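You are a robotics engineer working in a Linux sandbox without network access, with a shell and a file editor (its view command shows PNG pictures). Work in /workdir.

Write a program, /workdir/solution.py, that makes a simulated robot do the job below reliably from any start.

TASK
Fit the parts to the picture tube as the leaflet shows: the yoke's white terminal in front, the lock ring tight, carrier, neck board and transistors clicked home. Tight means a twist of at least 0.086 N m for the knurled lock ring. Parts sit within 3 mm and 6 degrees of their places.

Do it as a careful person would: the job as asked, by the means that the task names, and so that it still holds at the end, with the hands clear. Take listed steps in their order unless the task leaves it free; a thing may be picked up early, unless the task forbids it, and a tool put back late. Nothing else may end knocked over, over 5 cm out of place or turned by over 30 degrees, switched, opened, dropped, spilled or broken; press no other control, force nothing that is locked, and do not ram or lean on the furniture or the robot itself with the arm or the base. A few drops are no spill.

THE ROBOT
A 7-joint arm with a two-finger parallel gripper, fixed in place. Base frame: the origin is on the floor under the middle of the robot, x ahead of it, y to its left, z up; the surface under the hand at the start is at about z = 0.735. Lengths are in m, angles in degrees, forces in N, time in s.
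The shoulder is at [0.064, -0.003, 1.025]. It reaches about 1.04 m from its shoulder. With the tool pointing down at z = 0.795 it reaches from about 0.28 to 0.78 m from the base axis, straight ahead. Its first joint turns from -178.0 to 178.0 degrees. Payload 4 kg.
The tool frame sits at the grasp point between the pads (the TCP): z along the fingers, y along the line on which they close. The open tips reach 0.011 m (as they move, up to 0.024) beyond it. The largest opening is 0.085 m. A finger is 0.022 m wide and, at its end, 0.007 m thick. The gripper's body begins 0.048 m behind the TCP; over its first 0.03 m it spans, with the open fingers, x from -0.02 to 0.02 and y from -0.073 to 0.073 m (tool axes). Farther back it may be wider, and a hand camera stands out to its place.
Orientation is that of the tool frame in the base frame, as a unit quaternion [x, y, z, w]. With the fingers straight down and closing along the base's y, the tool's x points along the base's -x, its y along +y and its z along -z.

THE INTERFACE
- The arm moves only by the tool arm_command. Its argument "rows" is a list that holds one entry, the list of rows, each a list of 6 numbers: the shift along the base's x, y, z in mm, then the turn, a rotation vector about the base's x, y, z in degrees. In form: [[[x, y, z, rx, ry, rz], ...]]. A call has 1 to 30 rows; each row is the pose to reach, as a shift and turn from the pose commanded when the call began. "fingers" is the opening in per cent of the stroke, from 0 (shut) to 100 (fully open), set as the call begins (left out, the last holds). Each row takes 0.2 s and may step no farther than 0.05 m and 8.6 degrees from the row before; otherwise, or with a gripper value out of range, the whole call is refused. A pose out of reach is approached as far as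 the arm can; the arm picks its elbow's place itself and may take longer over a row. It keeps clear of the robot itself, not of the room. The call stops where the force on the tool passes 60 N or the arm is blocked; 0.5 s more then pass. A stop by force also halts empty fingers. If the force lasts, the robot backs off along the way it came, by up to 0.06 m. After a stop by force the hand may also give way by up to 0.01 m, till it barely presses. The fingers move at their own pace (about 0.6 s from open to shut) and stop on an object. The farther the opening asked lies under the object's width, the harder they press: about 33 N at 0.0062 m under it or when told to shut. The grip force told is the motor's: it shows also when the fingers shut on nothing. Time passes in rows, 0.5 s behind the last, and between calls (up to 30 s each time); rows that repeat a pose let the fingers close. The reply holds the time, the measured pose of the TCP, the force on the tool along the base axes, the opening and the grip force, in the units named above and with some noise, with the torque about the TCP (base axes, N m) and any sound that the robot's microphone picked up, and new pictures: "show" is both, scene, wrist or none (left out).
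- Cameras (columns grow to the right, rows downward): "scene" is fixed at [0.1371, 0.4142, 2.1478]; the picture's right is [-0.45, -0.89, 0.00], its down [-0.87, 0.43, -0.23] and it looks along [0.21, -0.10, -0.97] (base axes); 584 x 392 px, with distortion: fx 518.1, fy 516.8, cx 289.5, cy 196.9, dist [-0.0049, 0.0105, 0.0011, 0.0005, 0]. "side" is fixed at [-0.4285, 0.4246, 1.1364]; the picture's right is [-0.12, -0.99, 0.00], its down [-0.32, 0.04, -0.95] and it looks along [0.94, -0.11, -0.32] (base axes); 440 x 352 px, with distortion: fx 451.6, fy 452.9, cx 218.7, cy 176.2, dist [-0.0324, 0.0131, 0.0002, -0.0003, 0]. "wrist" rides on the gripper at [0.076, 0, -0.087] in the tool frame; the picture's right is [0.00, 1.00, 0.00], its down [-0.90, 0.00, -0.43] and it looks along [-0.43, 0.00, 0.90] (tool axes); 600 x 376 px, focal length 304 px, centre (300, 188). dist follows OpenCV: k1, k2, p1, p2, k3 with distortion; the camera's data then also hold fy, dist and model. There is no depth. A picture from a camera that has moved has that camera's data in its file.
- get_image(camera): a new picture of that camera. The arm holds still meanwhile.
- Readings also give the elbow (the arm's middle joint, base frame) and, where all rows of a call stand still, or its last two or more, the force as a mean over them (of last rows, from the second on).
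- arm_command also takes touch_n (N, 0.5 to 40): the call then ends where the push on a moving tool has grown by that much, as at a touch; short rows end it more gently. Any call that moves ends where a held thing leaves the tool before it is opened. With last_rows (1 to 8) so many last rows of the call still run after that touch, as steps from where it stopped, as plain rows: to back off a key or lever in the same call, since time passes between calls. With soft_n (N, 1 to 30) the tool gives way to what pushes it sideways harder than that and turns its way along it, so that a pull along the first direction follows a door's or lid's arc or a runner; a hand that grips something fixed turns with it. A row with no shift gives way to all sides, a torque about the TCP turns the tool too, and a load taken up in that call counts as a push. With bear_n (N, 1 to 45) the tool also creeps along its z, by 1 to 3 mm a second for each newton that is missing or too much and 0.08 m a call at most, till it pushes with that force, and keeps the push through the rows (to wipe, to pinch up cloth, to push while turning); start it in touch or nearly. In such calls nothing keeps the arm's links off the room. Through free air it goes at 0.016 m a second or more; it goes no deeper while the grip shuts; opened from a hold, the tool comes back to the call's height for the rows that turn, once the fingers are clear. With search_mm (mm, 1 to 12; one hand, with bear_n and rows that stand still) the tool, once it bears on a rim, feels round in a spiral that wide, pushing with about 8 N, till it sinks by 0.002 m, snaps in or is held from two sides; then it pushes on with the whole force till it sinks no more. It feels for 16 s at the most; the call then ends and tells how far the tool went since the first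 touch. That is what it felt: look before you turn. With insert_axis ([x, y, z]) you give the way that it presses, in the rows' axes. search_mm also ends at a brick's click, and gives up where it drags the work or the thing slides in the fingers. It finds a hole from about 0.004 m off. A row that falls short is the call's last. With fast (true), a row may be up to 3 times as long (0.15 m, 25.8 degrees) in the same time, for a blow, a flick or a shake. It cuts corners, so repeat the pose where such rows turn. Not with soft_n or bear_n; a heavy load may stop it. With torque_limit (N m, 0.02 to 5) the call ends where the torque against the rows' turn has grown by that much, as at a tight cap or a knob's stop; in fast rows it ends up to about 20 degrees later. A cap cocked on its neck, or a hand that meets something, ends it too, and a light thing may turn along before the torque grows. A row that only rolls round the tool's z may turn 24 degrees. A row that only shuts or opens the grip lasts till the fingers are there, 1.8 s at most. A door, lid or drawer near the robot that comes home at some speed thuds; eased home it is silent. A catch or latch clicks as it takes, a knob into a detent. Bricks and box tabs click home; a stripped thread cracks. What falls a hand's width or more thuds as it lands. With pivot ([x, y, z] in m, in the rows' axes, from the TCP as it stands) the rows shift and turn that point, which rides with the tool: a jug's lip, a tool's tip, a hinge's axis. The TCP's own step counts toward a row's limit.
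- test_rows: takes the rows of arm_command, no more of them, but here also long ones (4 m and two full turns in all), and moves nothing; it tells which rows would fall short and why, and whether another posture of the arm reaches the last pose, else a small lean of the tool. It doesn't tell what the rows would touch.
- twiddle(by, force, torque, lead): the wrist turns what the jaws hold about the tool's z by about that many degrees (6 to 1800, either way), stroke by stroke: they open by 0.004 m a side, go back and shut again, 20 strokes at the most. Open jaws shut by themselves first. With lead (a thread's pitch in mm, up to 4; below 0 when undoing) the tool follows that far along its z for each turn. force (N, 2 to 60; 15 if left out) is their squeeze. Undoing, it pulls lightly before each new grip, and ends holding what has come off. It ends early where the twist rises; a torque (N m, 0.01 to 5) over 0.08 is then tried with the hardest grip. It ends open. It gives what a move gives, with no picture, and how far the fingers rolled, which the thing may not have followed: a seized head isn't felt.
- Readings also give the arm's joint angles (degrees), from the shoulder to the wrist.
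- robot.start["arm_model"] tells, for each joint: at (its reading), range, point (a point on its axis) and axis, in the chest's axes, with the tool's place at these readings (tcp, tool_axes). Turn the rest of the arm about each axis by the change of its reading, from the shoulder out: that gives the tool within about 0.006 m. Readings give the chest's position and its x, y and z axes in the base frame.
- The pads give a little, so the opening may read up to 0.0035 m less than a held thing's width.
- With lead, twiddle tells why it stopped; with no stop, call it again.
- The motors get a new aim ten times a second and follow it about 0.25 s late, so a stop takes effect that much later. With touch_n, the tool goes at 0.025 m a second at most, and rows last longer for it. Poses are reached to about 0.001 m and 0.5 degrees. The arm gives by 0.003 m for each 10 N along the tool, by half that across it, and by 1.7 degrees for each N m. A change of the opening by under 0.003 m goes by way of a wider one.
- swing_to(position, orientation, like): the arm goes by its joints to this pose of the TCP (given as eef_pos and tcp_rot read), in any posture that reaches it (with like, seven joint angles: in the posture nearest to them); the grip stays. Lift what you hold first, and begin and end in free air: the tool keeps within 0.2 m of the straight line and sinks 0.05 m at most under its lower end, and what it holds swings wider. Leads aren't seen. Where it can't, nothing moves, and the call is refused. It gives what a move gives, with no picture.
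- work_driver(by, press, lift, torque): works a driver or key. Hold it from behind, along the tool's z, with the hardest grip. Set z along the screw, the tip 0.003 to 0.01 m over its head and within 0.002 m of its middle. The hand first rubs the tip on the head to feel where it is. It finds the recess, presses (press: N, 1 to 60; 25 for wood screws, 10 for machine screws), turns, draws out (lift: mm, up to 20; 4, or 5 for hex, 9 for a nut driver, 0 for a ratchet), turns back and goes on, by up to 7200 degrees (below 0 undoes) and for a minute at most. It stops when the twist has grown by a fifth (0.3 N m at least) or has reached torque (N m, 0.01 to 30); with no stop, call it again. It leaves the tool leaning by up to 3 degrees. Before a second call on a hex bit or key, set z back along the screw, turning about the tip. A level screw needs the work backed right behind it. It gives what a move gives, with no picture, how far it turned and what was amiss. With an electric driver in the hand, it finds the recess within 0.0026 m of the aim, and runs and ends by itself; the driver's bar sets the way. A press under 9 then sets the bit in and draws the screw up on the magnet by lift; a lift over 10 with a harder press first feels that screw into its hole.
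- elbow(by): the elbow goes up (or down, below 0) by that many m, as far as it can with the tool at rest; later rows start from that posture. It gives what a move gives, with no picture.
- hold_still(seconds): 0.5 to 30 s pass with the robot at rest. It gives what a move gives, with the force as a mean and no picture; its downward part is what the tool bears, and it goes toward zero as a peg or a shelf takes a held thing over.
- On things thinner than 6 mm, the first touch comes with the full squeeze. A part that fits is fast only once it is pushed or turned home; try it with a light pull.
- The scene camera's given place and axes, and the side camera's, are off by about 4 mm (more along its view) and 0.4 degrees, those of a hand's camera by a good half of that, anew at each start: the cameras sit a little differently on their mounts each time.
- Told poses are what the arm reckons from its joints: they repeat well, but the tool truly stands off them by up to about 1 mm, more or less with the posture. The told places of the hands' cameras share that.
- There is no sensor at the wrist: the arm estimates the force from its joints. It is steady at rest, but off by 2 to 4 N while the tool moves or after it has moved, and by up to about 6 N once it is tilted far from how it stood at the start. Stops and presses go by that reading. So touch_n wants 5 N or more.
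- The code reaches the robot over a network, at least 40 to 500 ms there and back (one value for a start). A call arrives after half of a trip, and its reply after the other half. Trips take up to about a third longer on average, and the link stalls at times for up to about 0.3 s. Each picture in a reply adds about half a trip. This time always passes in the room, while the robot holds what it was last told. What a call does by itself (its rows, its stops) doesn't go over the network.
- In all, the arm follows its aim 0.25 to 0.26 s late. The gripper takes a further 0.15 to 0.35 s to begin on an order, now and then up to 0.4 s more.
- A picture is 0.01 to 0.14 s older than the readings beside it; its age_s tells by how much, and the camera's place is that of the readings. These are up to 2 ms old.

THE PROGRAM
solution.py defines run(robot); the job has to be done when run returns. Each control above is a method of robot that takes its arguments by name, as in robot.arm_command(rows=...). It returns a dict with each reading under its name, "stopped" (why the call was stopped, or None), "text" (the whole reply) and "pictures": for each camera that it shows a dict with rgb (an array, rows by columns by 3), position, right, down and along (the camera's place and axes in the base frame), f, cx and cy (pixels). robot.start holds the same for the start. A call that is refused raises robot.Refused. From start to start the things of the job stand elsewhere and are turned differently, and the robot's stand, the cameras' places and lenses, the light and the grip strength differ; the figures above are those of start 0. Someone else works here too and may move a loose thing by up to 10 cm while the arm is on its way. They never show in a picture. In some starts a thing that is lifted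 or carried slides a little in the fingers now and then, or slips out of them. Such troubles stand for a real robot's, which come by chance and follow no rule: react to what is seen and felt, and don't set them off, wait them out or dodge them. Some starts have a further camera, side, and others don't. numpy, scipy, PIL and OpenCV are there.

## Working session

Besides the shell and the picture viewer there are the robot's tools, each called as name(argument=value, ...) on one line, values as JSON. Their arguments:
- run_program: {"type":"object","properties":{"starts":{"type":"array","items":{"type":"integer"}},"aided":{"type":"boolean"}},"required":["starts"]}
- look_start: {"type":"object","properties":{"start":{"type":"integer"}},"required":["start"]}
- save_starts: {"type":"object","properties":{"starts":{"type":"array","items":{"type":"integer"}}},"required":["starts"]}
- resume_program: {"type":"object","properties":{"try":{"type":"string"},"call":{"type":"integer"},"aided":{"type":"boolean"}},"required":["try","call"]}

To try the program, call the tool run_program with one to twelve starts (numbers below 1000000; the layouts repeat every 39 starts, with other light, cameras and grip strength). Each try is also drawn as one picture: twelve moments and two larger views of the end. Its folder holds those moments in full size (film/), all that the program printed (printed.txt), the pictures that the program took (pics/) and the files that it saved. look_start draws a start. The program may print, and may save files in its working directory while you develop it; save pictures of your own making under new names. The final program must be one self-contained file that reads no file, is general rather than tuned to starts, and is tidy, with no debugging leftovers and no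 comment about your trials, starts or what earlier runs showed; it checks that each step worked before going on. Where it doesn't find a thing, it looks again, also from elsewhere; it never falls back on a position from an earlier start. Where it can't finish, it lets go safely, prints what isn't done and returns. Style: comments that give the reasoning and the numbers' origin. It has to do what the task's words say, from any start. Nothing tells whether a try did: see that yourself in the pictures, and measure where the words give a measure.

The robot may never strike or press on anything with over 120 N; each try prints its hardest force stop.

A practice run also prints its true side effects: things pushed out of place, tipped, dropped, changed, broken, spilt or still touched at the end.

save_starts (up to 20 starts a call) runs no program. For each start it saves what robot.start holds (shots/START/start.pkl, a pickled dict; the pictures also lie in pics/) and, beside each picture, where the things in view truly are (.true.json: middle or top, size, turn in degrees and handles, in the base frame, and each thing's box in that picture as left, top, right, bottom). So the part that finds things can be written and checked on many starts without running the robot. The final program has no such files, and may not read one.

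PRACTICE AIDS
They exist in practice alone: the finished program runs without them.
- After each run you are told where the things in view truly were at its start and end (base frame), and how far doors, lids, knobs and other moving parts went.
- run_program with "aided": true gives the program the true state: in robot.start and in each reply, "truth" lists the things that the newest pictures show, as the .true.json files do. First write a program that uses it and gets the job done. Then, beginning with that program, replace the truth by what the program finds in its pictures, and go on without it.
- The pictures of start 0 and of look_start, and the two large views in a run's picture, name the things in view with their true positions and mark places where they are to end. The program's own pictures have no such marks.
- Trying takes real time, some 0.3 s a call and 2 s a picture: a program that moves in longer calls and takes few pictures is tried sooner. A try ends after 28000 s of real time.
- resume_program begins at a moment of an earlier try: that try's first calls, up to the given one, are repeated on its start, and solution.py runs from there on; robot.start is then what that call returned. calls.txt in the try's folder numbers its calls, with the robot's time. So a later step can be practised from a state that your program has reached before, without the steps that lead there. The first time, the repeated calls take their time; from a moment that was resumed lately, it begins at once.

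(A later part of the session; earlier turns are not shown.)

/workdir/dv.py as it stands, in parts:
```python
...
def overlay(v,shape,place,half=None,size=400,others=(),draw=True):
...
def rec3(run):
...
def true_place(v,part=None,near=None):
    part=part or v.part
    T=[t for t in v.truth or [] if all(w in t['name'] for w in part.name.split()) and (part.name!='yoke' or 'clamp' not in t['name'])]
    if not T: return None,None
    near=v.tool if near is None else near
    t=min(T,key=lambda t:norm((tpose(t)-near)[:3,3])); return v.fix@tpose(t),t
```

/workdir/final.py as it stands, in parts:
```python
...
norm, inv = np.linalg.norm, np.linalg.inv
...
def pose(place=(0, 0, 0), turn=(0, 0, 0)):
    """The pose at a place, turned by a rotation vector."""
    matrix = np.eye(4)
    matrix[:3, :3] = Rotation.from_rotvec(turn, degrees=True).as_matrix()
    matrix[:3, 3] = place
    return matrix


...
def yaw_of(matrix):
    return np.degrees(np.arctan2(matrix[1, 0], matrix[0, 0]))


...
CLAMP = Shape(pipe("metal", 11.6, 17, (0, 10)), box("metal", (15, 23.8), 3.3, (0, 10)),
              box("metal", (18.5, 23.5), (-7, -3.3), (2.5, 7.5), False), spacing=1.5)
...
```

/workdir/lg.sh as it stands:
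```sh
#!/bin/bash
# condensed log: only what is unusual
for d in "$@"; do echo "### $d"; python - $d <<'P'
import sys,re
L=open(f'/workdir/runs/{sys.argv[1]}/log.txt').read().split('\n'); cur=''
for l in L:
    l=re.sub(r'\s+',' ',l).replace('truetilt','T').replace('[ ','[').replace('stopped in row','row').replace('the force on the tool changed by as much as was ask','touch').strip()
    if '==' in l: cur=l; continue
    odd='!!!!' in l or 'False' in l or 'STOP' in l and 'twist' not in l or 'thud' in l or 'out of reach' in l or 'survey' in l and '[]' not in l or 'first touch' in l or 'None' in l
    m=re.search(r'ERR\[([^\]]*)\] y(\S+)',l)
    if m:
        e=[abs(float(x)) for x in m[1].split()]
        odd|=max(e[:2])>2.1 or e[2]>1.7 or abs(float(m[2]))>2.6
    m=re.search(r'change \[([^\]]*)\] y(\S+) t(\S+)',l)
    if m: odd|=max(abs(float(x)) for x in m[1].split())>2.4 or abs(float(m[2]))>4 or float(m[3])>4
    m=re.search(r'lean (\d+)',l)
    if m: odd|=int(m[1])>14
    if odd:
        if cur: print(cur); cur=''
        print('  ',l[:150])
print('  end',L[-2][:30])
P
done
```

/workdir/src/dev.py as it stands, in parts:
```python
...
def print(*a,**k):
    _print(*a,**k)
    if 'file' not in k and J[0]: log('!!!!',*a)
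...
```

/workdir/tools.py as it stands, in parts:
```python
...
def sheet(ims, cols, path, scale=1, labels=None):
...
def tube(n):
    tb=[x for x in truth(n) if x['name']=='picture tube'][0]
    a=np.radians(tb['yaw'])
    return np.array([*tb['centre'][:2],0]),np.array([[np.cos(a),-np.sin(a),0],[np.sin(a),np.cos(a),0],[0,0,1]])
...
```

```bash
cd /workdir; sed -n 270,511p src/50_job.py
```

```text
            covered = tips + (11 - aside) * abs(np.sin(np.radians(lean))) <= part.shape.high[2] - 2.1
            if covered and (lean or way == 1):
                choices.append((grip.cost + 0.7 * abs(lean) + 6 * rank + 2 * (1 - way), grip, lean, tips, aside))
        for cost, grip, lean, tips, aside in sorted(choices, key=lambda choice: choice[0]):
            if cost >= best[0]:
                break
            held = inv(hold(grip, lean, tips, aside))
            tool = place @ inv(held)
            cost += norm(turn_of(tool @ inv(self.arm.aim))) / 15 + sum(30 * alike(tool, bad) for bad in self.shunned)
            if cost < best[0] and tool[2, 2] < -0.45 and reachable(tool) and reachable(raised(tool, 20)) \
                    and all(self.clear(raised(tool, up), grip.width, part) for up in (0, 50, 100)):
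                # A grip that will not do on the tube costs a second one, after setting the part down.
                direct = (abs(lean) <= 20 or part.angular) and (threaded or self.landing(
                    part, held, grip.width, self.rest(part), part.period) is not None)
                best = min(best, (cost + 40 * (not direct), (tool, grip.width)), key=lambda entry: entry[0])
        return best[1]

    # ---- handling

    def hover(self, part, tool):
        """A pose above a grip, square to its closing axis, with the fingertips over all that stands round."""
        top = self.entry(part) + 30 if self.threaded(part, self.places[part]) else 802
        up = unit(np.array([0, 0, 1]) - tool[2, 1] * tool[:3, 1])
        return pose(up * max(20, (top - moved(tool, (0, 0, 24))[2]) / up[2])) @ tool

    def approach(self, part):
        """Goes over the part and looks again, till the plan holds; gives the pose to grip at and the grip's width."""
        last = None  # the plan that the last look was taken for; False after a plain look from above
        for _ in range(10):
            if part not in self.places:
                self.search(part)
                last = None
            planned, spot = self.plan(part), moved(self.places[part], part.shape.middle)
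            if planned and (self.threaded(part, self.places[part]) or last and last[1] == planned[1] and alike(last[0], planned[0])):
                return planned
            if planned and (last is not None or norm(split(planned[0])[0]) < 21):
                self.look_at(part, self.hover(part, planned[0]), planned[1] + SPARE)
                last = planned
            elif last is None:  # a tilt seen from afar is too unsure to lean the hand for
                self.look_at(part, self.overlook(spot, 0), 82)
                last = False
            else:  # what can't be gripped may not be the part at all
                self.decoys.append((part.shape, spot))
                del self.places[part]
        raise Setback("no grip was found")

    def fetch(self, part):
        arm = self.arm
        tool, self.width = self.approach(part)
        above = self.hover(part, tool)
        if not reachable(above):
            above = raised(tool, 20)
        self.travel(above, opening=self.width + SPARE)
        arm.settle(above)
        arm.feel((tool - above)[:3, 3], 8)
        place = self.places.pop(part)
        if arm.tool[2, 3] < tool[2, 3] + 2:
            arm.set_fingers(0)
        # The pads give by up to 3.5.  Fingers that met something on their way down are still open.
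        if not -5.5 < arm.opening - self.width < 2.5:
            self.shunned.append(tool)
            self.release()
            raise Setback("the fingers did not close on it")
        # The pads centre the part between them, so only the tool's other two misses stay in the grip.
        self.held = inv(tool @ pose(moved(inv(tool), arm.tool[:3, 3]) * [1, 0, 1])) @ place
        if not self.threaded(part, place):
            arm.move(raised(arm.aim, 20), step=5)

    def release(self):
        self.arm.set_fingers(self.width + SPARE - 2)
        self.held = None
        self.arm.move(raised(self.arm.aim, 20), step=10)

    def set_down(self, part):
        """Leaves the held part on its holder, or else on the nearest free spot of the mat that is in easy reach."""
        arm = self.arm
        spots = moved(self.mat, grid(steps(380, 20), steps(140, 20), [MAT]))
        room = np.min([shape.gap(moved(inv(place), spots + [0, 0, 8])) for shape, place, _ in self.obstacles(part)
                       if shape not in (MAT_SHAPE, TABLE)], 0)
        # It wants 60 of room all round, and to be 360 to 620 from the shoulder, where the hand can lean any way.
        faults = np.maximum(60 - room, 0) * 2 + np.maximum(np.abs(norm((spots - SHOULDER)[:, :2], axis=1) - 490) - 130, 0)
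        spots = spots[np.argsort(faults + norm(spots - arm.aim[:3, 3], axis=1) / 20)]
        targets = [(self.homes[part], part.period)] if part in self.homes else []
        for target, period in targets + [(pose(spot), 0) for spot in spots[:20]]:
            if (tool := self.landing(part, self.held, self.width, target, period)) is None:
                continue
            self.in_hand(self.look_from(raised(tool, 50)), part)
            if (tool := self.landing(part, self.held, self.width, target, period)) is None:
                continue
            self.travel(raised(tool, 50))
            arm.settle(raised(tool, 50))
            arm.feel((0, 0, -51), 8)
            left = arm.tool @ self.held
            self.places[part] = raised(left, target[2, 3] - left[2, 3])
            return self.release()
        # This grip can't stand it upright, so it is laid down as it hangs.
        self.travel(join(spots[0] + [0, 0, 110], (0, 0, 0), 0))
        arm.feel((0, 0, -100), 8)
        self.fallen.add(part)
        self.release()

    def line_up(self, part):
        """Brings the held part over its seat; gives the pose to go down to, or None if this grip will not do."""
        arm, settled = self.arm, False
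        for look in range(4):
            tool = self.landing(part, self.held, self.width, self.rest(part), part.period)
            if tool is None:
                return None
            if self.threaded(part, arm.tool @ self.held):
                above = raised(tool, arm.aim[2, 3] - tool[2, 3])
            else:
                # 12 over the entry leaves room for the part to have slid down in the fingers.
                above = raised(tool, self.entry(part) + 12 - (tool @ self.held)[2, 3])
            settled = look and norm((above - arm.tool)[:3, 3]) < 2 and norm(turn_of(above @ inv(arm.tool))) < 3
            self.travel(above, look=not settled)
            if settled or look == 3:
                arm.settle(above)
                return tool
            view = arm.view()
            if not self.in_hand(view, part):
                return None
            self.track(view, [(part.shape, view.tool @ self.held)])

    def deliver(self, part):
        """Takes the held part to its seat and lets go of it there."""
        arm, clicks = self.arm, self.arm.clicks
        for attempt in range(4):
            tool = self.line_up(part)
            if tool is None:
                break
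            # A click takes some 6 N, for which the arm gives by 2.
            arm.feel((0, 0, tool[2, 3] - arm.tool[2, 3] - 4 * part.clicks), 10)
            if arm.opening < self.width - 7:
                raise Setback("it slipped out")
            if (attempt or part.clicks) and arm.clicks == clicks and arm.tool[2, 3] > tool[2, 3] + 2.5:
                arm.send([arm.aim] * 3, bear_n=12, search_mm=4, insert_axis=[0, 0, -1])
                arm.aim = arm.tool.copy()
            if part.clicks and arm.clicks == clicks and arm.tool[2, 3] < tool[2, 3] + 2.5:
                arm.feel((0, 0, -7), 20)
            if arm.clicks > clicks if part.clicks else arm.tool[2, 3] < tool[2, 3] + 2.5:
                if part.marked:
                    self.square_up(part)
                return self.release()
            arm.move(raised(arm.aim, 8), step=4)
        if self.threaded(part, arm.tool @ self.held):
            arm.feel((0, 0, self.entry(part) + 12 - (arm.tool @ self.held)[2, 3]), 10)
        self.set_down(part)
        raise Setback("it needs a new grip")

    def square_up(self, part):
        """Turns the held part about the neck, if it has turned in the fingers on its way down."""
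        view = self.arm.view()
        self.in_hand(view, part)
        seat = self.seat(part)
        off = wrap(yaw_of(inv(seat) @ view.tool @ self.held), part.period)
        goal = seat @ spin(-off) @ inv(seat) @ self.arm.aim
        if abs(off) > 1.5 and reachable(goal):
            self.arm.move(goal)

    def screw(self, part, way):
        """Works the lock ring down (1) or up (-1) a turn at a time, which keeps the arm's posture.

        Tells whether it came tight: at 0.2 N m, twice what is asked, within the first few degrees of a call.
        """
        arm, tight = self.arm, False
        tool = self.over(0, 0, self.places[part][2, 3] + 4 + fingertip(42))
        self.travel(raised(tool, 35), opening=42 + SPARE)
        arm.settle(raised(tool, 35))
        arm.feel((0, 0, -35), 8)
        height = self.places[part][2, 3] - part.seat[2]
        for _ in range(7 if way > 0 else round((part.thread - height) / 2) + 1):
            turned, stopped = arm.twist(360 * way, 0.2 if way > 0 else 0.5)
            if tight := way > 0 and stopped and turned < 15:
                break
        self.width = 42
        self.release()
        arm.move(raised(arm.aim, 60))
        return tight

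    def tighten(self, part):
        """Screws the lock ring home; tells whether it is tight there.  One that binds on its way is run back up."""
        for _ in range(3):
            self.inspect(part)
            if part not in self.places or self.places[part][2, 3] > self.rest(part)[2, 3] + 2.5:
                return False
            if self.screw(part, 1):
                if self.inspect(part):
                    return True
                if part in self.places:
                    self.screw(part, -1)
        return False

    def recover(self, part):
        """Frees the hand after a setback, unless it still holds the part, and looks for the part if it is on the tube."""
        arm = self.arm
        if self.held is not None and arm.opening < self.width - 7:
            self.fallen.add(part)
            self.release()
        if self.held is None and part not in self.places and norm((arm.tool - self.seat(part))[:2, 3]) < 60:
            return self.inspect(part) and not (part.clicks or part.thread)
        return False

    def install(self, part):
        """Fits a part and sees that it sits right; after a setback it finds out where the part is and goes on."""
        for attempt in range(10):
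            try:
                if attempt and self.recover(part):
                    break
                if self.held is None:
                    self.unwind()
                    self.fetch(part)
                self.deliver(part)
                if self.tighten(part) if part.thread else self.inspect(part):
                    break
                raise Setback("it does not sit right")
            except Setback as setback:
                print(f"{part.name}: {setback}")
        else:
            raise Setback("ten attempts failed")
        del self.places[part]
        self.fitted.append(part)

    def leave(self):
        """Puts down whatever is held and takes the hand well above the tube and toward the robot."""
        if self.held is not None:
            self.set_down(self.parts[len(self.fitted)])
        if self.tube is not None:
            self.travel(self.over(0, -130, 1060))


def run(robot):
    job = Job(robot)
    try:
        job.begin()
        for part in job.parts:
            job.install(part)
    except Setback as setback:
        print(f"Stopped: {setback}. Not done:", ", ".join(part.name for part in job.parts[len(job.fitted):]))
    try:
        job.leave()
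    except Setback as setback:
        print(f"The hand is not clear: {setback}")
```

```bash
cd /workdir; ./lg.sh 018_start67 | head -40; ./lg.sh 018_start58 | head -40; ./lg.sh 018_start69 | head -60
```

```text
### 018_start67
100.6 == clamp
   100.6 plan w40.8 lean 15 roll -31 inpart [2.3 8. 26.4] y-82.0 t35.0
   108.6 locate#12 10 [436.1 -22. 743.1] y-37.4 t22.2 0.61 [0.33, 0.63, 0.7, 0.67, 0.71] ERR[-1.6 -2.3 12.1] y0.6 T 24
   108.6 plan w40.8 lean 25 roll 1 inpart [3.4 -6.2 26.7] y90.0 t30.0
   115.6 locate#13 10 [436.1 -22.5 742.7] y-37.7 t25.5 0.6 [0.3, 0.69, 0.69, 0.63, 0.7] ERR[-1.6 -2.8 11.7] y0.3 T 24
   115.6 plan w40.8 lean 22 roll -6 inpart [1.8 -11.2 26.7] y82.0 t30.0
   136.8 !!!! clamp: the fingers did not close on it
   151.9 survey: missing ['white spacer', 'white spacer', 'blue magnet ring']
   151.9 plan w40.8 lean 15 roll 1 inpart [3.4 -3. 26.3] y90.0 t15.0
   166.9 locate#17 10 [447.9 -8.7 735.1] y-36.3 t0.0 0.44 [0.48, 0.37, 0.38, 0.51, 0.53] ERR[-0.3 -2.3 0.1] y-1.3 T 0
   166.9 plan None
   184.1 survey: missing ['clamp']
   231.3 survey: missing ['white spacer']
   231.3 plan w40.8 lean 15 roll 3 inpart [3.4 -3. 26.3] y90.0 t15.0
   263.6 locate#30 10 [445.6 -10.3 734.8] y-38.6 t18.1 0.5 [0.37, 0.57, 0.6, 0.23, 0.23] ERR[-2.6 -3.9 -0.2] y-3.6 T 0
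   263.6 plan None
   280.3 survey: missing ['white spacer', 'red transistor', 'green transistor']
   280.3 plan None
   301.3 locate#34 10 [367.6 -252.3 766.3] y172.7 t96.0 0.15 [0.09, 0.15, 0.11, 0.24, 0.25] ERR[-80.6 -245.9 31.3] y-152.3 T 0
   301.3 locate#34 50 [347.5 -286.5 742.7] y-85.3 t34.1 0.2 [0.15, 0.3, 0.3, 0.23, 0.25] ERR[-100.6 -280.1 7.7] y-50.3 T 0
   318.1 survey: missing ['white spacer', 'red magnet ring', 'white spacer', 'blue magnet ring']
   318.1 plan w34 lean 61 roll -14 inpart [-15.7 7. 22.7] y-24.0 t60.0
   336.6 locate#38 10 [421.2 -94.6 745.9] y91.1 t0.0 0.01 [0.01, 0.02, 0.01, 0.05] ERR[-27. -88.2 10.9] y126.1 T 0
   336.6 locate#38 50 [370.1 -111.1 745.9] y91.1 t0.0 0.03 [0.03, 0.04, 0.08, 0.07] ERR[-78. -104.7 10.9] y126.1 T 0
   353.3 plan w40.8 lean 44 roll -5 inpart [3.4 13.5 24.5] y-90.0 t50.0
   375.0 locate#42 10 [-59.2 -257.9 765.4] y129.0 t95.9 0.14 [0.16, 0.23, 0.23, 0.24, 0.24] ERR[-507.4 -251.5 30.4] y164.0 T 0
   375.0 locate#42 50 [-45.4 -264.4 764. ] y95.8 t95.4 0.2 [0.12, 0.16, 0.15, 0.27, 0.3] ERR[-493.6 -257.9 29. ] y130.8 T 0
   389.9 survey: missing ['white spacer', 'white spacer', 'blue magnet ring']
   389.9 plan w40.8 lean 42 roll 6 inpart [3.4 16.7 22.4] y-90.0 t60.0
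   412.3 locate#46 10 [-24.4 -260. 748.9] y0.1 t36.5 0.17 [0.14, 0.25, 0.27, 0.24, 0.23] ERR[-472.6 -253.6 13.9] y35.1 T 0
   412.3 locate#46 50 [15.5 -256. 764. ] y94.5 t97.2 0.22 [0.11, 0.14, 0.21, 0.3, 0.32] ERR[-432.7 -249.5 29. ] y129.5 T 0
   427.6 survey: missing ['white spacer', 'white spacer', 'blue magnet ring']
   427.6 plan w34 lean 62 roll 28 inpart [16.8 -3.6 24.7] y-12.0 t60.0
   449.4 locate#50 10 [53.4 -264.7 746. ] y171.0 t0.0 0.17 [0.21, 0.23, 0.23, 0.24, 0.25] ERR[-394.8 -258.3 11. ] y-154.0 T 0
   449.4 locate#50 50 [86.9 -260.4 768.6] y93.1 t96.1 0.27 [0.11, 0.21, 0.2, 0.3, 0.37] ERR[-361.3 -254. 33.6] y128.1 T 0
   464.8 survey: missing ['white spacer', 'white spacer', 'blue magnet ring']
   464.8 plan w40.8 lean 48 roll -56 inpart [1.1 16.5 22.4] y98.0 t60.0
   487.5 locate#54 10 [417. 73. 745.9] y-84.5 t0.0 0.01 [0.01, 0.02, 0.03, 0.06] ERR[-31.2 79.4 10.9] y-49.5 T 0
   487.5 locate#54 50 [370. 63.6 769.6] y0.6 t92.5 0.36 [0.05, 0.06, 0.09, 0.38, 0.46] ERR[-78.2 70. 34.6] y35.6 T 0
### 018_start58
41.6 == yoke
   89.8 in_hand#11 True change [0. -0. 0.1] y-0.0 t0.5 [0.56, 0.56] ERR[-0.2 0.9 1.9] y-0.2 T 1
98.9 == clamp
   98.9 plan None
   107.8 plan w34 lean 30 roll -14 inpart [6.5 0. 27.2] y180.0 t30.0
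   111.2 locate#14 10 [368.2 112.9 747.3] y-135.2 t7.2 0.52 [0.28, 0.63, 0.62, 0.33, 0.35] ERR[-0.5 -2.6 1.3] y-0.2 T 0
   111.2 plan w34 lean 28 roll -14 inpart [8.5 0. 26.9] y180.0 t35.0
   137.2 in_hand#15 True change [2.4 0.7 0.5] y1.0 t7.5 [0.51, 0.6] ERR[0.2 0.3 5. ] y-0.0 T 7
202.0 == black magnet ring
   222.1 in_hand#24 True change [-1.5 -0.8 -0.2] y6.0 t1.7 [0.36, 0.36] ERR[0.6 -1.8 -2. ] y-1.1 T 1
   233.0 > STOP row 21: touch w 41.7 F [0.2, 0.2, 2.5] at [0.5 0.3 946.5]
   235.8 in_hand#26 True change [0.9 -0.5 -2.6] y-0.3 t21.0 [0.29, 0.44] ERR[-0.4 -1.2 12.8] y-1.6 T 26
   238.0 in_hand#27 True change [-0.9 0.5 0.1] y-0.0 t0.3 [0.49, 0.5] ERR[-0.4 -1.4 3.6] y-1.1 T 6
   239.6 in_hand#28 True change [0.3 -0.3 0.1] y0.0 t0.3 [0.48, 0.49] ERR[-0. -1.2 3.4] y-1.1 T 6
   249.8 in_hand#29 True change [0. -0.3 -0.4] y-0.1 t6.7 [0.45, 0.52] ERR[-1.3 -0.5 3.5] y-1.2 T 6
260.7 == black magnet ring
   308.6 inspect#36 False [-0.2 0.1 -0.1] y4.0 t0.6 [0.59, 0.61] ERR[0.7 -0.5 -0.1] y-0.1 T 0
   308.6 !!!! black magnet ring: it does not sit right
   308.6 plan None
   319.4 plan None
   337.5 survey: missing ['black magnet ring']
   385.4 survey: missing ['white spacer']
   385.4 plan w42 lean 59 roll 40 inpart [0. 6.1 21.6] y90.0 t30.0
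   423.9 locate#51 10 [678.7 -210.6 764. ] y-22.9 t0.0 0.04 [0.04, 0.04, 0.04, 0.06] ERR[678.9 -210.5 -134. ] y-25.0 T 0
   423.9 locate#51 50 [695. -164.7 764. ] y-22.9 t0.0 0.11 [0.11, 0.11, 0.09, 0.2] ERR[695.2 -164.6 -134. ] y-25.0 T 0
   441.2 survey: missing ['white spacer']
   441.2 plan w42 lean 59 roll -47 inpart [2.8 13.2 19.5] y78.0 t50.0
   472.9 locate#55 10 [419.9 -104.5 764. ] y-91.7 t0.0 0.01 [0.01, 0.01, 0.02, 0.09] ERR[420. -104.4 -134. ] y86.2 T 0
   472.9 locate#55 50 [362.1 -102.8 764. ] y-91.7 t0.0 0.02 [0.02, 0.02, 0.03, 0.09] ERR[362.3 -102.7 -134. ] y86.2 T 0
   488.6 survey: missing ['black magnet ring', 'white spacer', 'red magnet ring', 'white spacer', 'blue magnet ring', 'blue magnet ring']
   547.7 plan w42 lean 60 roll 40 inpart [-0. 6.1 21.6] y90.0 t30.0
   586.6 locate#68 10 [679.5 -209.5 764. ] y-22.3 t0.0 0.04 [0.04, 0.04, 0.04, 0.04] ERR[679.7 -209.4 -134. ] y-24.4 T 0
   586.6 locate#68 50 [669.1 -138.7 776.1] y95.5 t94.2 0.24 [0.11, 0.11, 0.12, 0.41, 0.42] ERR[669.3 -138.6 -121.9] y-86.6 T 0
   603.7 survey: missing ['black magnet ring', 'white spacer']
   655.5 survey: missing ['white spacer']
   655.5 plan w42 lean 60 roll 41 inpart [0. 6.1 21.6] y90.0 t30.0
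   693.6 locate#81 10 [680. -211.8 764. ] y-22.1 t0.0 0.04 [0.04, 0.04, 0.04, 0.09] ERR[680.1 -211.7 -134. ] y-24.2 T 0
   693.6 locate#81 50 [698.5 -166. 764. ] y-22.1 t0.0 0.11 [0.08, 0.12, 0.12, 0.32, 0.29] ERR[698.7 -165.9 -134. ] y-24.2 T 0
   710.8 survey: missing ['white spacer']
### 018_start69
85.7 == clamp
   92.2 plan w34 lean 30 roll 55 inpart [-10.7 4.7 27.2] y-24.0 t30.0
   98.0 locate#12 10 [342.2 108.2 746.2] y131.7 t0.0 0.57 [0.29, 0.58, 0.58, 0.53, 0.59] ERR[0.2 -3.2 0.2] y-0.3 T 0
   98.0 plan w40.8 lean 20 roll -15 inpart [3.4 4. 26.6] y-90.0 t20.0
   101.7 locate#13 10 [342.2 108.4 745.9] y131.7 t0.0 0.61 [0.61, 0.61] ERR[0.2 -3. -0.1] y-0.3 T 0
   101.7 plan w40.8 lean 20 roll -15 inpart [3.4 4. 26.6] y-90.0 t20.0
   122.6 in_hand#14 True change [0.3 0.5 0.2] y-1.0 t0.6 [0.64, 0.64] ERR[-0.2 -2.8 0.5] y-1.4 T 0
   133.7 !!!! clamp: it needs a new grip
531.7 == lock ring
   568.1 inspect#55 False [-0.2 0.2 6.5] y-0.0 t0.5 [0.26, 0.74] ERR[-0.2 0.2 0.5] y-0.0 T 0
692.6 == neck board
   692.6 plan w52 lean 15 roll -53 inpart [-5.3 0. 26.7] y0.0 t15.0
   699.0 locate#57 10 [364.3 45.7 745.9] y0.0 t0.0 0.77 [0.77] ERR[0.2 -3.1 -0.1] y0.0 T 0
   699.0 plan w52 lean 15 roll -53 inpart [-5.3 0. 26.7] y0.0 t15.0
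729.7 == red transistor
   735.7 locate#60 10 [364.9 -31.3 751.9] y-179.9 t0.0 0.59 [0.49, 0.57, 0.32, 0.6, 0.56] ERR[0.2 -3. -0.1] y0.1 T 0
   751.3 in_hand#61 True change [-2. 0.6 3.9] y-1.1 t2.0 [0.45, 0.53] ERR[-1.5 -0.1 -3.1] y-1.0 T 1
   753.3 in_hand#62 True change [-0. 0. -0.1] y0.0 t0.1 [0.53, 0.53] ERR[-2.5 -0.6 -3.3] y-1.4 T 1
   762.4 > STOP row 12: touch w 12.0 F [0.1, -2.2, 2.0] at [-19.4 -4. 997. ]
   770.1 > the tool went since the first touch: [-0.0018, 0.0011, -0.0052]
   770.1 > STOP row 3: it sank and bears again, or is held from two sides; w 12.0 F [-0.3, -1.9, 1.3] at [-21.3 -4.2 991.5]
778.3 == green transistor
   787.5 locate#64 10 [363.8 -110.7 751.9] y179.1 t0.0 0.55 [0.49, 0.49, 0.29, 0.56, 0.63] ERR[-1.1 -3.1 -0.1] y-1.4 T 0
   804.2 > heard: thud
   804.2 > STOP row 26: the held thing left the tool; the commanded pose is w 0.0 F [-1.4, -0.3, -0.3] at [209.5 -65.3 1030.2]
   804.2 !!!! green transistor: row 26: the held thing left the tool; the commanded pose is now the measured one
   860.1 locate#68 10 [239.4 -72.1 753.2] y117.3 t90.7 0.32 [0.3, 0.34, 0.35, 0.4, 0.5] ERR[-12. -7.3 7.2] y-0.2 T 90
   860.1 plan None
   875.9 survey: missing ['green transistor']
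   938.4 plan w12 lean 25 roll 23 inpart [-14.8 0. 38.7] y0.0 t25.0
   969.2 locate#81 10 [92.7 -71.2 752. ] y92.0 t0.0 0.25 [0.26, 0.0, 0.29, 0.27, 0.05] ERR[-158.6 -6.5 6. ] y-25.5 T 90
   969.2 locate#81 50 [93.4 -32.9 752. ] y176.8 t0.0 0.27 [0.26, 0.04, 0.27, 0.0, 0.0] ERR[-158. 31.9 6. ] y59.3 T 90
   986.1 plan w14 lean 20 roll -25 inpart [0. 9.2 38.3] y-90.0 t15.0
   1005.5 locate#85 10 [240.3 -72.5 752.3] y117.2 t89.6 0.33 [0.24, 0.3, 0.4, 0.29, 0.51] ERR[-11.1 -7.7 6.3] y-0.3 T 90
   1005.5 plan None
   1023.0 survey: missing ['green transistor']
   1084.6 plan w12 lean 25 roll 23 inpart [-14.8 0. 38.7] y0.0 t25.0
   1117.1 locate#98 10 [92.8 -71.2 752. ] y91.7 t0.0 0.25 [0.26, 0.0, 0.26, 0.15, 0.05] ERR[-158.6 -6.5 6. ] y-25.8 T 90
   1117.1 locate#98 50 [93.5 -32.3 752. ] y178.9 t0.0 0.25 [0.26, 0.04, 0.27, 0.0, 0.0] ERR[-157.9 32.4 6. ] y61.4 T 90
   1150.7 locate#102 10 [239.3 -72.2 753. ] y117.8 t90.9 0.36 [0.33, 0.38, 0.38, 0.46, 0.54] ERR[-12. -7.4 7. ] y0.3 T 90
   1150.7 plan None
   1168.3 survey: missing ['green transistor']
   1231.0 plan w12 lean 30 roll 23 inpart [-17.3 -0. 38.5] y0.0 t30.0
   1264.4 locate#115 10 [92.7 -71.4 752. ] y92.4 t0.0 0.26 [0.27, 0.0, 0.27, 0.15, 0.17] ERR[-158.6 -6.7 6. ] y-25.1 T 90
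   1264.4 locate#115 50 [93.4 -32.6 752. ] y178.2 t0.0 0.26 [0.27, 0.04, 0.29, 0.33, 0.06] ERR[-158. 32.1 6. ] y60.6 T 90
   1295.4 locate#119 10 [239.3 -72.3 752.5] y117.6 t90.1 0.37 [0.3, 0.38, 0.39, 0.46, 0.55] ERR[-12.1 -7.6 6.5] y0.1 T 90
   1295.4 !!!! green transistor: no grip was found
   1303.5 plan None
   1308.1 locate#120 10 [267.6 -57.1 753.4] y-62.3 t90.9 0.34 [0.24, 0.23, 0.5, 0.33, 0.52] ERR[16.2 7.6 7.4] y0.2 T 90
   1308.1 plan w14 lean 61 roll -27 inpart [0. 17.3 38.5] y90.0 t30.0
   1316.5 locate#121 10 [266.8 -57.1 752.4] y-160.9 t103.6 0.23 [0.2, 0.32, 0.29, 0.35, 0.41] ERR[15.4 7.6 6.4] y81.6 T 90
   1316.5 locate#121 50 [248.1 -68.8 752. ] y-50.0 t0.0 0.19 [0.19, 0.19, 0.29, 0.22, 0.27] ERR[-3.2 -4.1 6. ] y12.5 T 90
   1335.7 survey: missing ['green transistor']
   1398.6 plan w12 lean 25 roll 23 inpart [-14.8 -0. 38.7] y0.0 t25.0
   1433.0 locate#134 10 [92.9 -71.2 752. ] y92.4 t0.0 0.25 [0.25, 0.0, 0.27, 0.32, 0.05] ERR[-158.5 -6.5 6. ] y-25.2 T 90
   1433.0 locate#134 50 [93.6 -32.3 752. ] y177.9 t0.0 0.27 [0.27, 0.05, 0.27, 0.32, 0.09] ERR[-157.8 32.4 6. ] y60.4 T 90
   1449.9 plan w14 lean 19 roll -25 inpart [0. 9.2 38.3] y-90.0 t15.0
   1471.4 locate#138 10 [240.1 -72.6 752.4] y117.1 t89.7 0.35 [0.21, 0.27, 0.4, 0.32, 0.53] ERR[-11.2 -7.9 6.4] y-0.4 T 90
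   1471.4 plan NoneTraceback (most recent call last):
  File "<stdin>", line 17, in <module>
BrokenPipeError: [Errno 32] Broken pipe
```

```bash
cd /workdir; ./lg.sh 018_start75 | head -70;  ./lg.sh 018_start73 | head -30; ./lg.sh 018_start55 | head -30
```

```text
### 018_start75
89.3 == clamp
   95.3 plan w34 lean 20 roll -6 inpart [-4.2 -0. 27.2] y-0.0 t20.0
   100.3 plan w34 lean 20 roll 21 inpart [-3.9 1.7 27.2] y-24.0 t20.0
   105.4 plan w34 lean 20 roll 22 inpart [-3.9 1.7 27.2] y-24.0 t20.0
   126.8 in_hand#14 True change [3.3 1.5 0.2] y12.0 t0.3 [0.53, 0.54] ERR[-1. -0.2 1.7] y-1.8 T 1
   149.9 inspect#17 False [0.3 0. 0.2] y-8.0 t0.2 [0.47, 0.5] ERR[-0.4 0.1 0.2] y-10.0 T 0
   149.9 !!!! clamp: it does not sit right
   167.7 in_hand#18 True change [0.5 -1.2 0. ] y-0.0 t0.2 [0.53, 0.45] ERR[-0.5 0.2 0.2] y-9.0 T 0
   173.1 in_hand#19 True change [0.1 -0.1 0.1] y0.0 t0.2 [0.52, 0.37] ERR[-0.7 0.2 0.4] y-9.0 T 1
   181.8 inspect#20 True [-0. -0.1 0.2] y1.0 t0.2 [0.49, 0.51] ERR[-0.7 0.5 0.2] y-8.0 T 0
304.5 == white spacer
   335.0 > STOP row 22: touch w 42.2 F [-2.3, -0.3, 0.6] at [-0.2 -0.2 947.7]
   337.6 in_hand#35 True change [0. 0.1 -1. ] y-1.0 t15.5 [0.32, 0.67] ERR[-0. -0.5 6.6] y0.1 T 15
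390.9 == red magnet ring
   412.6 in_hand#43 True change [0. -0.4 -0.2] y-8.0 t1.1 [0.43, 0.43] ERR[-0.7 -0.9 -1.2] y-0.8 T 0
429.6 == white spacer
   462.5 > STOP row 22: touch w 42.2 F [-0.2, -1.5, 1.2] at [-0.7 -0.3 948.1]
   465.1 in_hand#49 True change [0.3 0.1 -1.5] y-1.1 t15.5 [0.32, 0.68] ERR[-0. 0.3 6.4] y-0.0 T 16
551.0 == lock ring
   584.3 inspect#62 False [-0.2 0.2 6.2] y0.0 t0.5 [0.25, 0.73] ERR[-0.2 0.2 0.2] y0.0 T 0
707.1 == neck board
   728.6 in_hand#65 True change [0.3 2.4 -0.2] y-0.2 t3.9 [0.69, 0.7] ERR[-0.3 -0.7 2.2] y-0.3 T 4
   736.3 > STOP row 12: touch w 52.1 F [-2.2, -1.2, -2.2] at [-3.8 0.6 975.8]
   738.4 > the tool went since the first touch: [-0.0004, 0.0001, -0.0008]
   738.4 > STOP row 3: it sank and bears again, or is held from two sides; w 52.1 F [-2.1, -0.4, 0.8] at [-4.3 0.3 968.5]
787.8 == green transistor
   810.5 > heard: thud
   810.5 > STOP row 17: the held thing left the tool; the commanded pose is w 0.0 F [-1.9, 4.4, -0.3] at [113.9 -36.9 1030.1]
   810.5 !!!! green transistor: row 17: the held thing left the tool; the commanded pose is now the measured one
   865.7 locate#75 10 [195.5 -71.1 752. ] y-4.3 t0.0 0.29 [0.29, 0.36, 0.25, 0.22, 0.35] ERR[-5.2 0.2 6. ] y-1.4 T 90
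   865.7 locate#75 50 [194.7 -71.1 752. ] y-4.4 t0.0 0.27 [0.29, 0.34, 0.26, 0.37, 0.39] ERR[-6.1 0.2 6. ] y-1.5 T 90
   888.8 survey: missing ['green transistor']
   951.7 plan None
   982.7 locate#88 10 [-92.5 -69.9 752. ] y91.0 t0.0 0.23 [0.22, 0.0, 0.28, 0.08, 0.0] ERR[-293.3 1.5 6. ] y-86.1 T 90
   982.7 locate#88 50 [-90.9 -13.7 752. ] y-179.9 t0.0 0.19 [0.19, 0.0, 0.19, 0.14, 0.01] ERR[-291.6 57.6 6. ] y3.0 T 90
   1035.3 locate#92 10 [211.1 -71.6 760. ] y177.0 t107.7 0.31 [0.22, 0.29, 0.3, 0.2, 0.49] ERR[10.4 -0.3 14. ] y-0.1 T 90
   1035.3 plan None
   1056.3 survey: missing ['green transistor']
   1113.4 > out of reach, approached as far as the arm can: row 5 (row 5: joint 1 at its end (1 is at the shoulder); short by 0.003 m and 0.0 degrees)
   1113.4 !!!! green transistor: a pose was out of reach
   1135.3 plan w14 lean 48 roll -62 inpart [0. 17.3 41.5] y90.0 t30.0
   1170.4 locate#106 10 [213. -72.6 752.2] y125.5 t90.2 0.26 [0.13, 0.17, 0.24, 0.23, 0.44] ERR[12.2 -1.3 6.2] y-51.6 T 90
   1170.4 locate#106 50 [212.9 -72.7 752. ] y111.3 t90.1 0.25 [0.1, 0.24, 0.24, 0.43] ERR[12.2 -1.3 6. ] y-65.8 T 90
   1188.5 survey: missing ['green transistor']
   1245.5 > out of reach, approached as far as the arm can: row 5 (row 5: joint 1 at its end (1 is at the shoulder); short by 0.008 m and 0.0 degrees)
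   1245.5 !!!! green transistor: a pose was out of reach
   1304.5 locate#120 10 [212.4 -71.8 756.9] y169.3 t98.8 0.31 [0.24, 0.31, 0.18, 0.37, 0.49] ERR[11.7 -0.5 10.9] y-7.8 T 90
   1304.5 plan None
   1325.9 survey: missing ['green transistor']
   1390.2 plan None
   1422.9 locate#133 10 [-92.8 -69.8 752. ] y91.6 t0.0 0.26 [0.24, 0.0, 0.27, 0.03, 0.01] ERR[-293.5 1.6 6. ] y-85.4 T 90
   1422.9 locate#133 50 [-90.8 -20.3 752. ] y-178.8 t0.0 0.16 [0.18, 0.0, 0.2, 0.15, 0.03] ERR[-291.6 51. 6. ] y4.1 T 90
   1439.5 plan w14 lean 39 roll -60 inpart [0. 20.2 37.6] y90.0 t40.0
   1474.4 locate#137 10 [213.6 -73.3 751.8] y157.6 t90.3 0.26 [0.13, 0.14, 0.26, 0.2, 0.44] ERR[12.9 -2. 5.8] y-19.4 T 90
   1474.4 locate#137 50 [181.4 -71.9 751.6] y-15.8 t90.9 0.25 [0.09, 0.26, 0.21, 0.43] ERR[-19.3 -0.5 5.6] y-12.9 T 90
   1492.4 survey: missing ['green transistor']
   1556.3 plan w14 lean 30 roll 11 inpart [0. 17.3 38.5] y-90.0 t30.0
   1588.1 locate#150 10 [-60.3 -71. 752. ] y-89.9 t0.0 0.18 [0.18, 0.0, 0.18, 0.08, 0.01] ERR[-261. 0.3 6. ] y-87.0 T 90
   1588.1 locate#150 50 [-89.9 -49.8 752. ] y-179.9 t0.0 0.12 [0.12, 0.0, 0.12, 0.0, 0.0] ERR[-290.6 21.5 6. ] y3.0 T 90
   1641.8 locate#154 10 [213.6 -72.4 755.8] y-168.1 t94.9 0.26 [0.24, 0.29, 0.2, 0.36, 0.44] ERR[12.9 -1.1 9.8] y14.8 T 90
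   1641.8 locate#154 50 [204.7 -71.9 735. ] y-4.1 t0.0 0.17 [0.2, 0.29, 0.3, 0.2, 0.24] ERR[4. -0.6 -11. ] y-1.2 T 90
   1665.3 survey: missing ['green transistor']
   1722.3 > out of reach, approached as far as the arm can: row 5 (row 5: joint 1 at its end (1 is at the shoulder); short by 0.008 m and 0.0 degrees)
   1722.3 !!!! green transistor: a pose was out of reach
   1781.2 locate#168 10 [212.3 -71.9 757.5] y166.4 t98.6 0.31 [0.25, 0.32, 0.2, 0.4, 0.49] ERR[11.6 -0.6 11.5] y-10.7 T 90
   1781.2 plan None
   1802.4 survey: missing ['green transistor']
   1866.3 plan w12 lean 30 roll 5 inpart [-17.3 -0. 38.5] y0.0 t30.0
   1896.2 locate#181 10 [-92.9 -69.9 752. ] y91.5 t0.0 0.25 [0.25, 0.01, 0.27, 0.3, 0.02] ERR[-293.6 1.5 6. ] y-85.6 T 90
### 018_start73
82.0 == clamp
   95.2 locate#12 10 [435.8 -41.4 744.1] y-48.0 t27.9 0.6 [0.25, 0.65, 0.7, 0.64, 0.7] ERR[-1.6 -0.2 14.1] y0.0 T 27
   95.2 plan w40.8 lean 16 roll -7 inpart [1.8 -11.4 26.6] y82.0 t20.0
   98.5 locate#13 10 [435.7 -41.5 744.2] y-48.4 t31.3 0.56 [0.34, 0.66, 0.66, 0.61, 0.66] ERR[-1.8 -0.4 14.2] y-0.4 T 27
   98.5 plan w40.8 lean 20 roll -0 inpart [3.4 -9.6 26.7] y90.0 t25.0
   112.6 !!!! clamp: the fingers did not close on it
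   143.0 locate#17 10 [427.9 -31.6 747.6] y-32.7 t33.1 0.62 [0.21, 0.5, 0.68, 0.65, 0.72] ERR[-1.8 0.4 16.6] y-0.7 T 34
   146.5 locate#18 10 [427.5 -31.3 747.2] y-32.7 t33.0 0.64 [0.3, 0.74, 0.74, 0.67, 0.74] ERR[-2.2 0.8 16.2] y-0.7 T 34
   172.3 in_hand#20 True change [-1.3 0.1 0.4] y-0.1 t5.9 [0.38, 0.47] ERR[-1.4 -1.1 -1. ] y-0.3 T 1
378.6 == red magnet ring
   399.6 in_hand#43 True change [-1.5 -0.6 -0.5] y-9.0 t1.9 [0.53, 0.59] ERR[0.2 -1.2 -0.7] y-0.8 T 1
518.2 == lock ring
   554.1 inspect#60 False [0.1 0.1 6.3] y0.0 t0.1 [0.26, 0.77] ERR[0.1 0.1 0.3] y0.0 T 0
680.3 == neck board
   716.4 > STOP row 13: touch w 52.1 F [0.9, 0.8, 1.5] at [-0.4 0. 967.5]
724.2 == red transistor
   743.9 in_hand#66 True change [-0.8 -0.9 1.1] y0.2 t0.5 [0.38, 0.49] ERR[-0.8 -0.1 -2. ] y0.4 T 0
758.3 == green transistor
   798.0 > STOP row 11: touch w 12.0 F [-0.5, 0.6, 1.6] at [1.5 -6.7 993.8]
   800.2 > the tool went since the first touch: [0.0001, -0.0001, -0.0022]
   800.2 > STOP row 3: it sank and bears again, or is held from two sides; w 12.0 F [0.3, 0.7, 2.2] at [1.6 -6.7 990.4]
807.6 == blue transistor
   835.0 > STOP row 12: touch w 12.0 F [0.0, 1.6, -2.4] at [22.7 -6.7 992.1]
  end  844.0   inspect#74 True [ 0.5
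### 018_start55
38.4 == yoke
   66.8 in_hand#9 True change [2.3 -1. 5.6] y6.0 t1.3 [0.38, 0.66] ERR[0.1 0.7 1.7] y-0.3 T 1
89.6 == clamp
   97.3 locate#13 10 [437.1 -80.9 744.4] y8.0 t22.4 0.59 [0.27, 0.63, 0.69, 0.64, 0.69] ERR[-1.2 -0.5 11.4] y0.0 T 22
   100.7 locate#14 10 [437.1 -80.7 745. ] y8.0 t22.5 0.59 [0.26, 0.69, 0.69, 0.64, 0.69] ERR[-1.3 -0.3 12. ] y0.0 T 22
229.2 == black magnet ring
   272.0 inspect#33 False [-0.8 -0.3 0.2] y-4.0 t0.3 [0.46, 0.48] ERR[-0.5 0.1 0.2] y0.1 T 0
   272.0 !!!! black magnet ring: it does not sit right
443.1 == blue magnet ring
   464.5 in_hand#54 True change [-0.4 -0.9 -0.3] y6.0 t1.4 [0.48, 0.49] ERR[-0.3 -1.2 -1. ] y-0.2 T 1
518.4 == lock ring
   546.2 inspect#64 False [0.1 0.3 5.9] y-0.0 t0.4 [0.28, 0.74] ERR[0.1 0. -0. ] y-0.0 T 0
668.5 == neck board
   668.5 plan w66 lean 20 roll 34 inpart [0. -2.3 24.4] y90.0 t20.0
   673.9 plan w66 lean 20 roll 34 inpart [0. -2.3 24.4] y90.0 t20.0
  end  824.5   inspect#79 True [ 0.3
```

```bash
cd /workdir; sed -n '/== clamp/,/== carrier/p' runs/018_start75/log.txt | cut -c1-170; grep -l "left the tool" runs/*/log.txt | while read f; do echo $f; grep -B0 "!!!!.*left the tool" $f | cut -c1-60; grep "STOP.*left the tool" $f | sed 's/.*F/F/' ; done; cat tools.py | head -60
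```

```text
  89.3 == clamp
  95.3   swing J [25 22 -7 73  3 85 14]
  95.3   plan w34 lean 20 roll -6 inpart [-4.2 -0.  27.2] y-0.0 t20.0
 100.3   locate#12 10 [382.2 109.9 745.6] y95.9 t0.0 0.63 [0.56, 0.63] ERR[-0.8 -1.8 -0.4] y-1.1 truetilt 0
 100.3     turn 1 0 lead 8.1
 100.3   plan w34 lean 20 roll 21 inpart [-3.9  1.7 27.2] y-24.0 t20.0
 105.4   locate#13 10 [382.3 109.9 745.6] y96.9 t0.0 0.63 [0.61, 0.63] ERR[-0.7 -1.8 -0.4] y-0.1 truetilt 0
 105.4     turn 1 0 lead 9.9
 105.4   plan w34 lean 20 roll 22 inpart [-3.9  1.7 27.2] y-24.0 t20.0
 117.8   fetched w 33.4 J [ 1 72 -5 32 -5 58 28]
 126.8     turn 1 12 lead 5.1
 126.8   in_hand#14 True change [3.3 1.5 0.2] y12.0 t0.3 [0.53, 0.54] ERR[-1.  -0.2  1.7] y-1.8 truetilt 1
 128.6     turn 1 0 lead 8.6
 128.6   in_hand#15 True change [-0.5  0.1  0. ] y-0.0 t0.5 [0.65, 0.66] ERR[-0.6  0.4  1.4] y-1.9 truetilt 1
 138.7     turn 1 1 lead 8.0
 138.7   in_hand#16 True change [ 0.2 -0.2  0. ] y1.0 t0.2 [0.46, 0.53] ERR[-0.8  0.6  1.4] y-0.8 truetilt 1
 138.7   release at [-0.2  0.4  1.4] y1.2 t0.6 F [-1.7, 0.6, 0.4]
 149.9     turn 1 -8 lead 3.0
 149.9   inspect#17 False [0.3 0.  0.2] y-8.0 t0.2 [0.47, 0.5] ERR[-0.4  0.1  0.2] y-10.0 truetilt 0
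 149.9 !!!! clamp: it does not sit right
 149.9   plan w34 lean 0 roll 96 inpart [ 0.   0.  24.8] y180.0 t0.0
 166.4   fetched w 33.4 J [ 17  39 -25  80  18  65  83]
 167.7   in_hand#18 True change [ 0.5 -1.2  0. ] y-0.0 t0.2 [0.53, 0.45] ERR[-0.5  0.2  0.2] y-9.0 truetilt 0
 173.1   in_hand#19 True change [ 0.1 -0.1  0.1] y0.0 t0.2 [0.52, 0.37] ERR[-0.7  0.2  0.4] y-9.0 truetilt 1
 173.1   release at [ 0.  -0.4  0.4] y-0.0 t0.2 F [0.2, 0.0, -1.0]
 181.8     turn 1 1 lead 5.2
 181.8   inspect#20 True [-0.  -0.1  0.2] y1.0 t0.2 [0.49, 0.51] ERR[-0.7  0.5  0.2] y-8.0 truetilt 0
 181.8 == carrier
runs/014_start5/log.txt
 290.3 !!!! yoke: stopped in row 4: the held thing left the 
F [1.8, 4.2, -0.6]
runs/016_start27/log.txt
  98.4 !!!! yoke: stopped in row 9: the held thing left the 
F [-0.7, -0.5, -0.4]
runs/016_start32/log.txt
  85.2 !!!! yoke: stopped in row 8: the held thing left the 
F [-1.4, 3.2, 2.2]
runs/017_start27/log.txt
  97.2 !!!! yoke: stopped in row 6: the held thing left the 
F [-0.3, -2.4, -2.6] at [169.5   6.3 823.7]
runs/018_start69/log.txt
 804.2 !!!! green transistor: stopped in row 26: the held th
F [-1.4, -0.3, -0.3] at [ 209.5  -65.3 1030.2]
runs/018_start75/log.txt
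 810.5 !!!! green transistor: stopped in row 17: the held th
F [-1.9, 4.4, -0.3] at [ 113.9  -36.9 1030.1]
import numpy as np, cv2, pickle, json, glob
from PIL import Image
def sheet(ims, cols, path, scale=1, labels=None):
    ims=[cv2.resize(i,None,fx=scale,fy=scale,interpolation=cv2.INTER_CUBIC if scale>1 else cv2.INTER_AREA) if scale!=1 else i for i in ims]
    h=max(i.shape[0] for i in ims); w=max(i.shape[1] for i in ims)
    rows=(len(ims)+cols-1)//cols
    S=np.zeros((rows*h,cols*w,3),np.uint8)
    for k,i in enumerate(ims):
        if i.ndim==2: i=np.dstack([i]*3)
        i=np.ascontiguousarray(i).copy()
        if labels is not None: cv2.putText(i,str(labels[k]),(3,14),cv2.FONT_HERSHEY_SIMPLEX,0.5,(255,255,0),1,cv2.LINE_AA)
        S[k//cols*h:k//cols*h+i.shape[0],k%cols*w:k%cols*w+i.shape[1]]=i
    Image.fromarray(S).save(path)
def start(n): return pickle.load(open(f'/workdir/shots/{n}/start.pkl','rb'))
def truth(n,cam='scene'): return json.load(open(f'/workdir/shots/{n}/pics/000_{cam}.true.json'))['things']
def ray(p,uv):
    uv=np.asarray(uv,float).reshape(-1,2)
    K=np.array([[p['f'],0,p['cx']],[0,p.get('fy',p['f']),p['cy']],[0,0,1]])
    n=cv2.undistortPoints(uv.reshape(-1,1,2),K,np.asarray(p.get('dist',np.zeros(5)),float)).reshape(-1,2)
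    d=n[:,:1]*np.asarray(p['right'])+n[:,1:]*np.asarray(p['down'])+np.asarray(p['along'])
    return d/np.linalg.norm(d,axis=1,keepdims=True)
def proj(p,X):
    X=np.asarray(X,float); sh=X.shape[:-1]; X=X.reshape(-1,3)-np.asarray(p['position'])
    z=X@np.asarray(p['along']); x=X@np.asarray(p['right'])/z; y=X@np.asarray(p['down'])/z
    if 'dist' in p:
        k1,k2,p1,p2,k3=p['dist']; r=x*x+y*y; c=1+k1*r+k2*r*r+k3*r**3
        x,y=x*c+2*p1*x*y+p2*(r+2*x*x),y*c+p1*(r+2*y*y)+2*p2*x*y
    return np.stack([x*p['f']+p['cx'],y*p.get('fy',p['f'])+p['cy']],-1).reshape(*sh,2)
def tri(obs):
    A=np.zeros((3,3));b=np.zeros(3)
    for p,uv in obs:
        d=ray(p,uv)[0]; M=np.eye(3)-np.outer(d,d); A+=M; b+=M@np.asarray(p['position'])
    return np.linalg.solve(A,b)
def onz(p,uv,z):
    d=ray(p,uv); o=np.asarray(p['position'])
    return o+d*((z-o[2])/d[:,2:3])
def tube(n):
    tb=[x for x in truth(n) if x['name']=='picture tube'][0]
    a=np.radians(tb['yaw'])
    return np.array([*tb['centre'][:2],0]),np.array([[np.cos(a),-np.sin(a),0],[np.sin(a),np.cos(a),0],[0,0,1]])
def loadpic(path):
    p=json.load(open(path.replace('.png','.json'))); p={k:(np.array(v) if isinstance(v,list) else v) for k,v in p.items()}
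    p['rgb']=np.array(Image.open(path).convert('RGB')); return p
```

```bash
cd /workdir; cat > t17.py <<'E'
from dv import *
V=rec3('018_start75')
ims=[]
for k in (14,15,16,17,18,20):
    v=V[k]; P,t=true_place(v)
    print(k,v.tag,t['yaw'],t['tilt'], yaw_of(inv(v.tube)@P))
    P[:3,3]=(v.tool@v.held)[:3,3] if v.held is not None else (v.tube@pose(v.part.seat))[:3,3]
    ims.append(overlay(v,CLAMP,P,size=400,others=v.scenery,draw=False))
    ims.append(overlay(v,CLAMP,P,size=400,others=v.scenery))
sheet(ims,'tmp/a.png',4)
E
python t17.py
```

```text
14 line_up -31.0 1 14.000000000000004
15 line_up -43.0 1 2.00000000000001
16 square_up -43.0 1 2.00000000000001
17 inspect -43.0 0 2.00000000000001
18 line_up -36.0 0 9.000000000000007
20 inspect -36.0 0 9.000000000000007Traceback (most recent call last):
  File "/workdir/t17.py", line 10, in <module>
    sheet(ims,'tmp/a.png',4)
    ~~~~~^^^^^^^^^^^^^^^^^^^
  File "/workdir/tools.py", line 6, in sheet
    rows=(len(ims)+cols-1)//cols
          ~~~~~~~~^~~~~
TypeError: unsupported operand type(s) for +: 'int' and 'str'
```

```bash
cd /workdir; sed -i "s|sheet(ims,'tmp/a.png',4)|sheet(ims,4,'tmp/a.png')|" t17.py; python t17.py >/dev/null
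```

```text
(no output)
```

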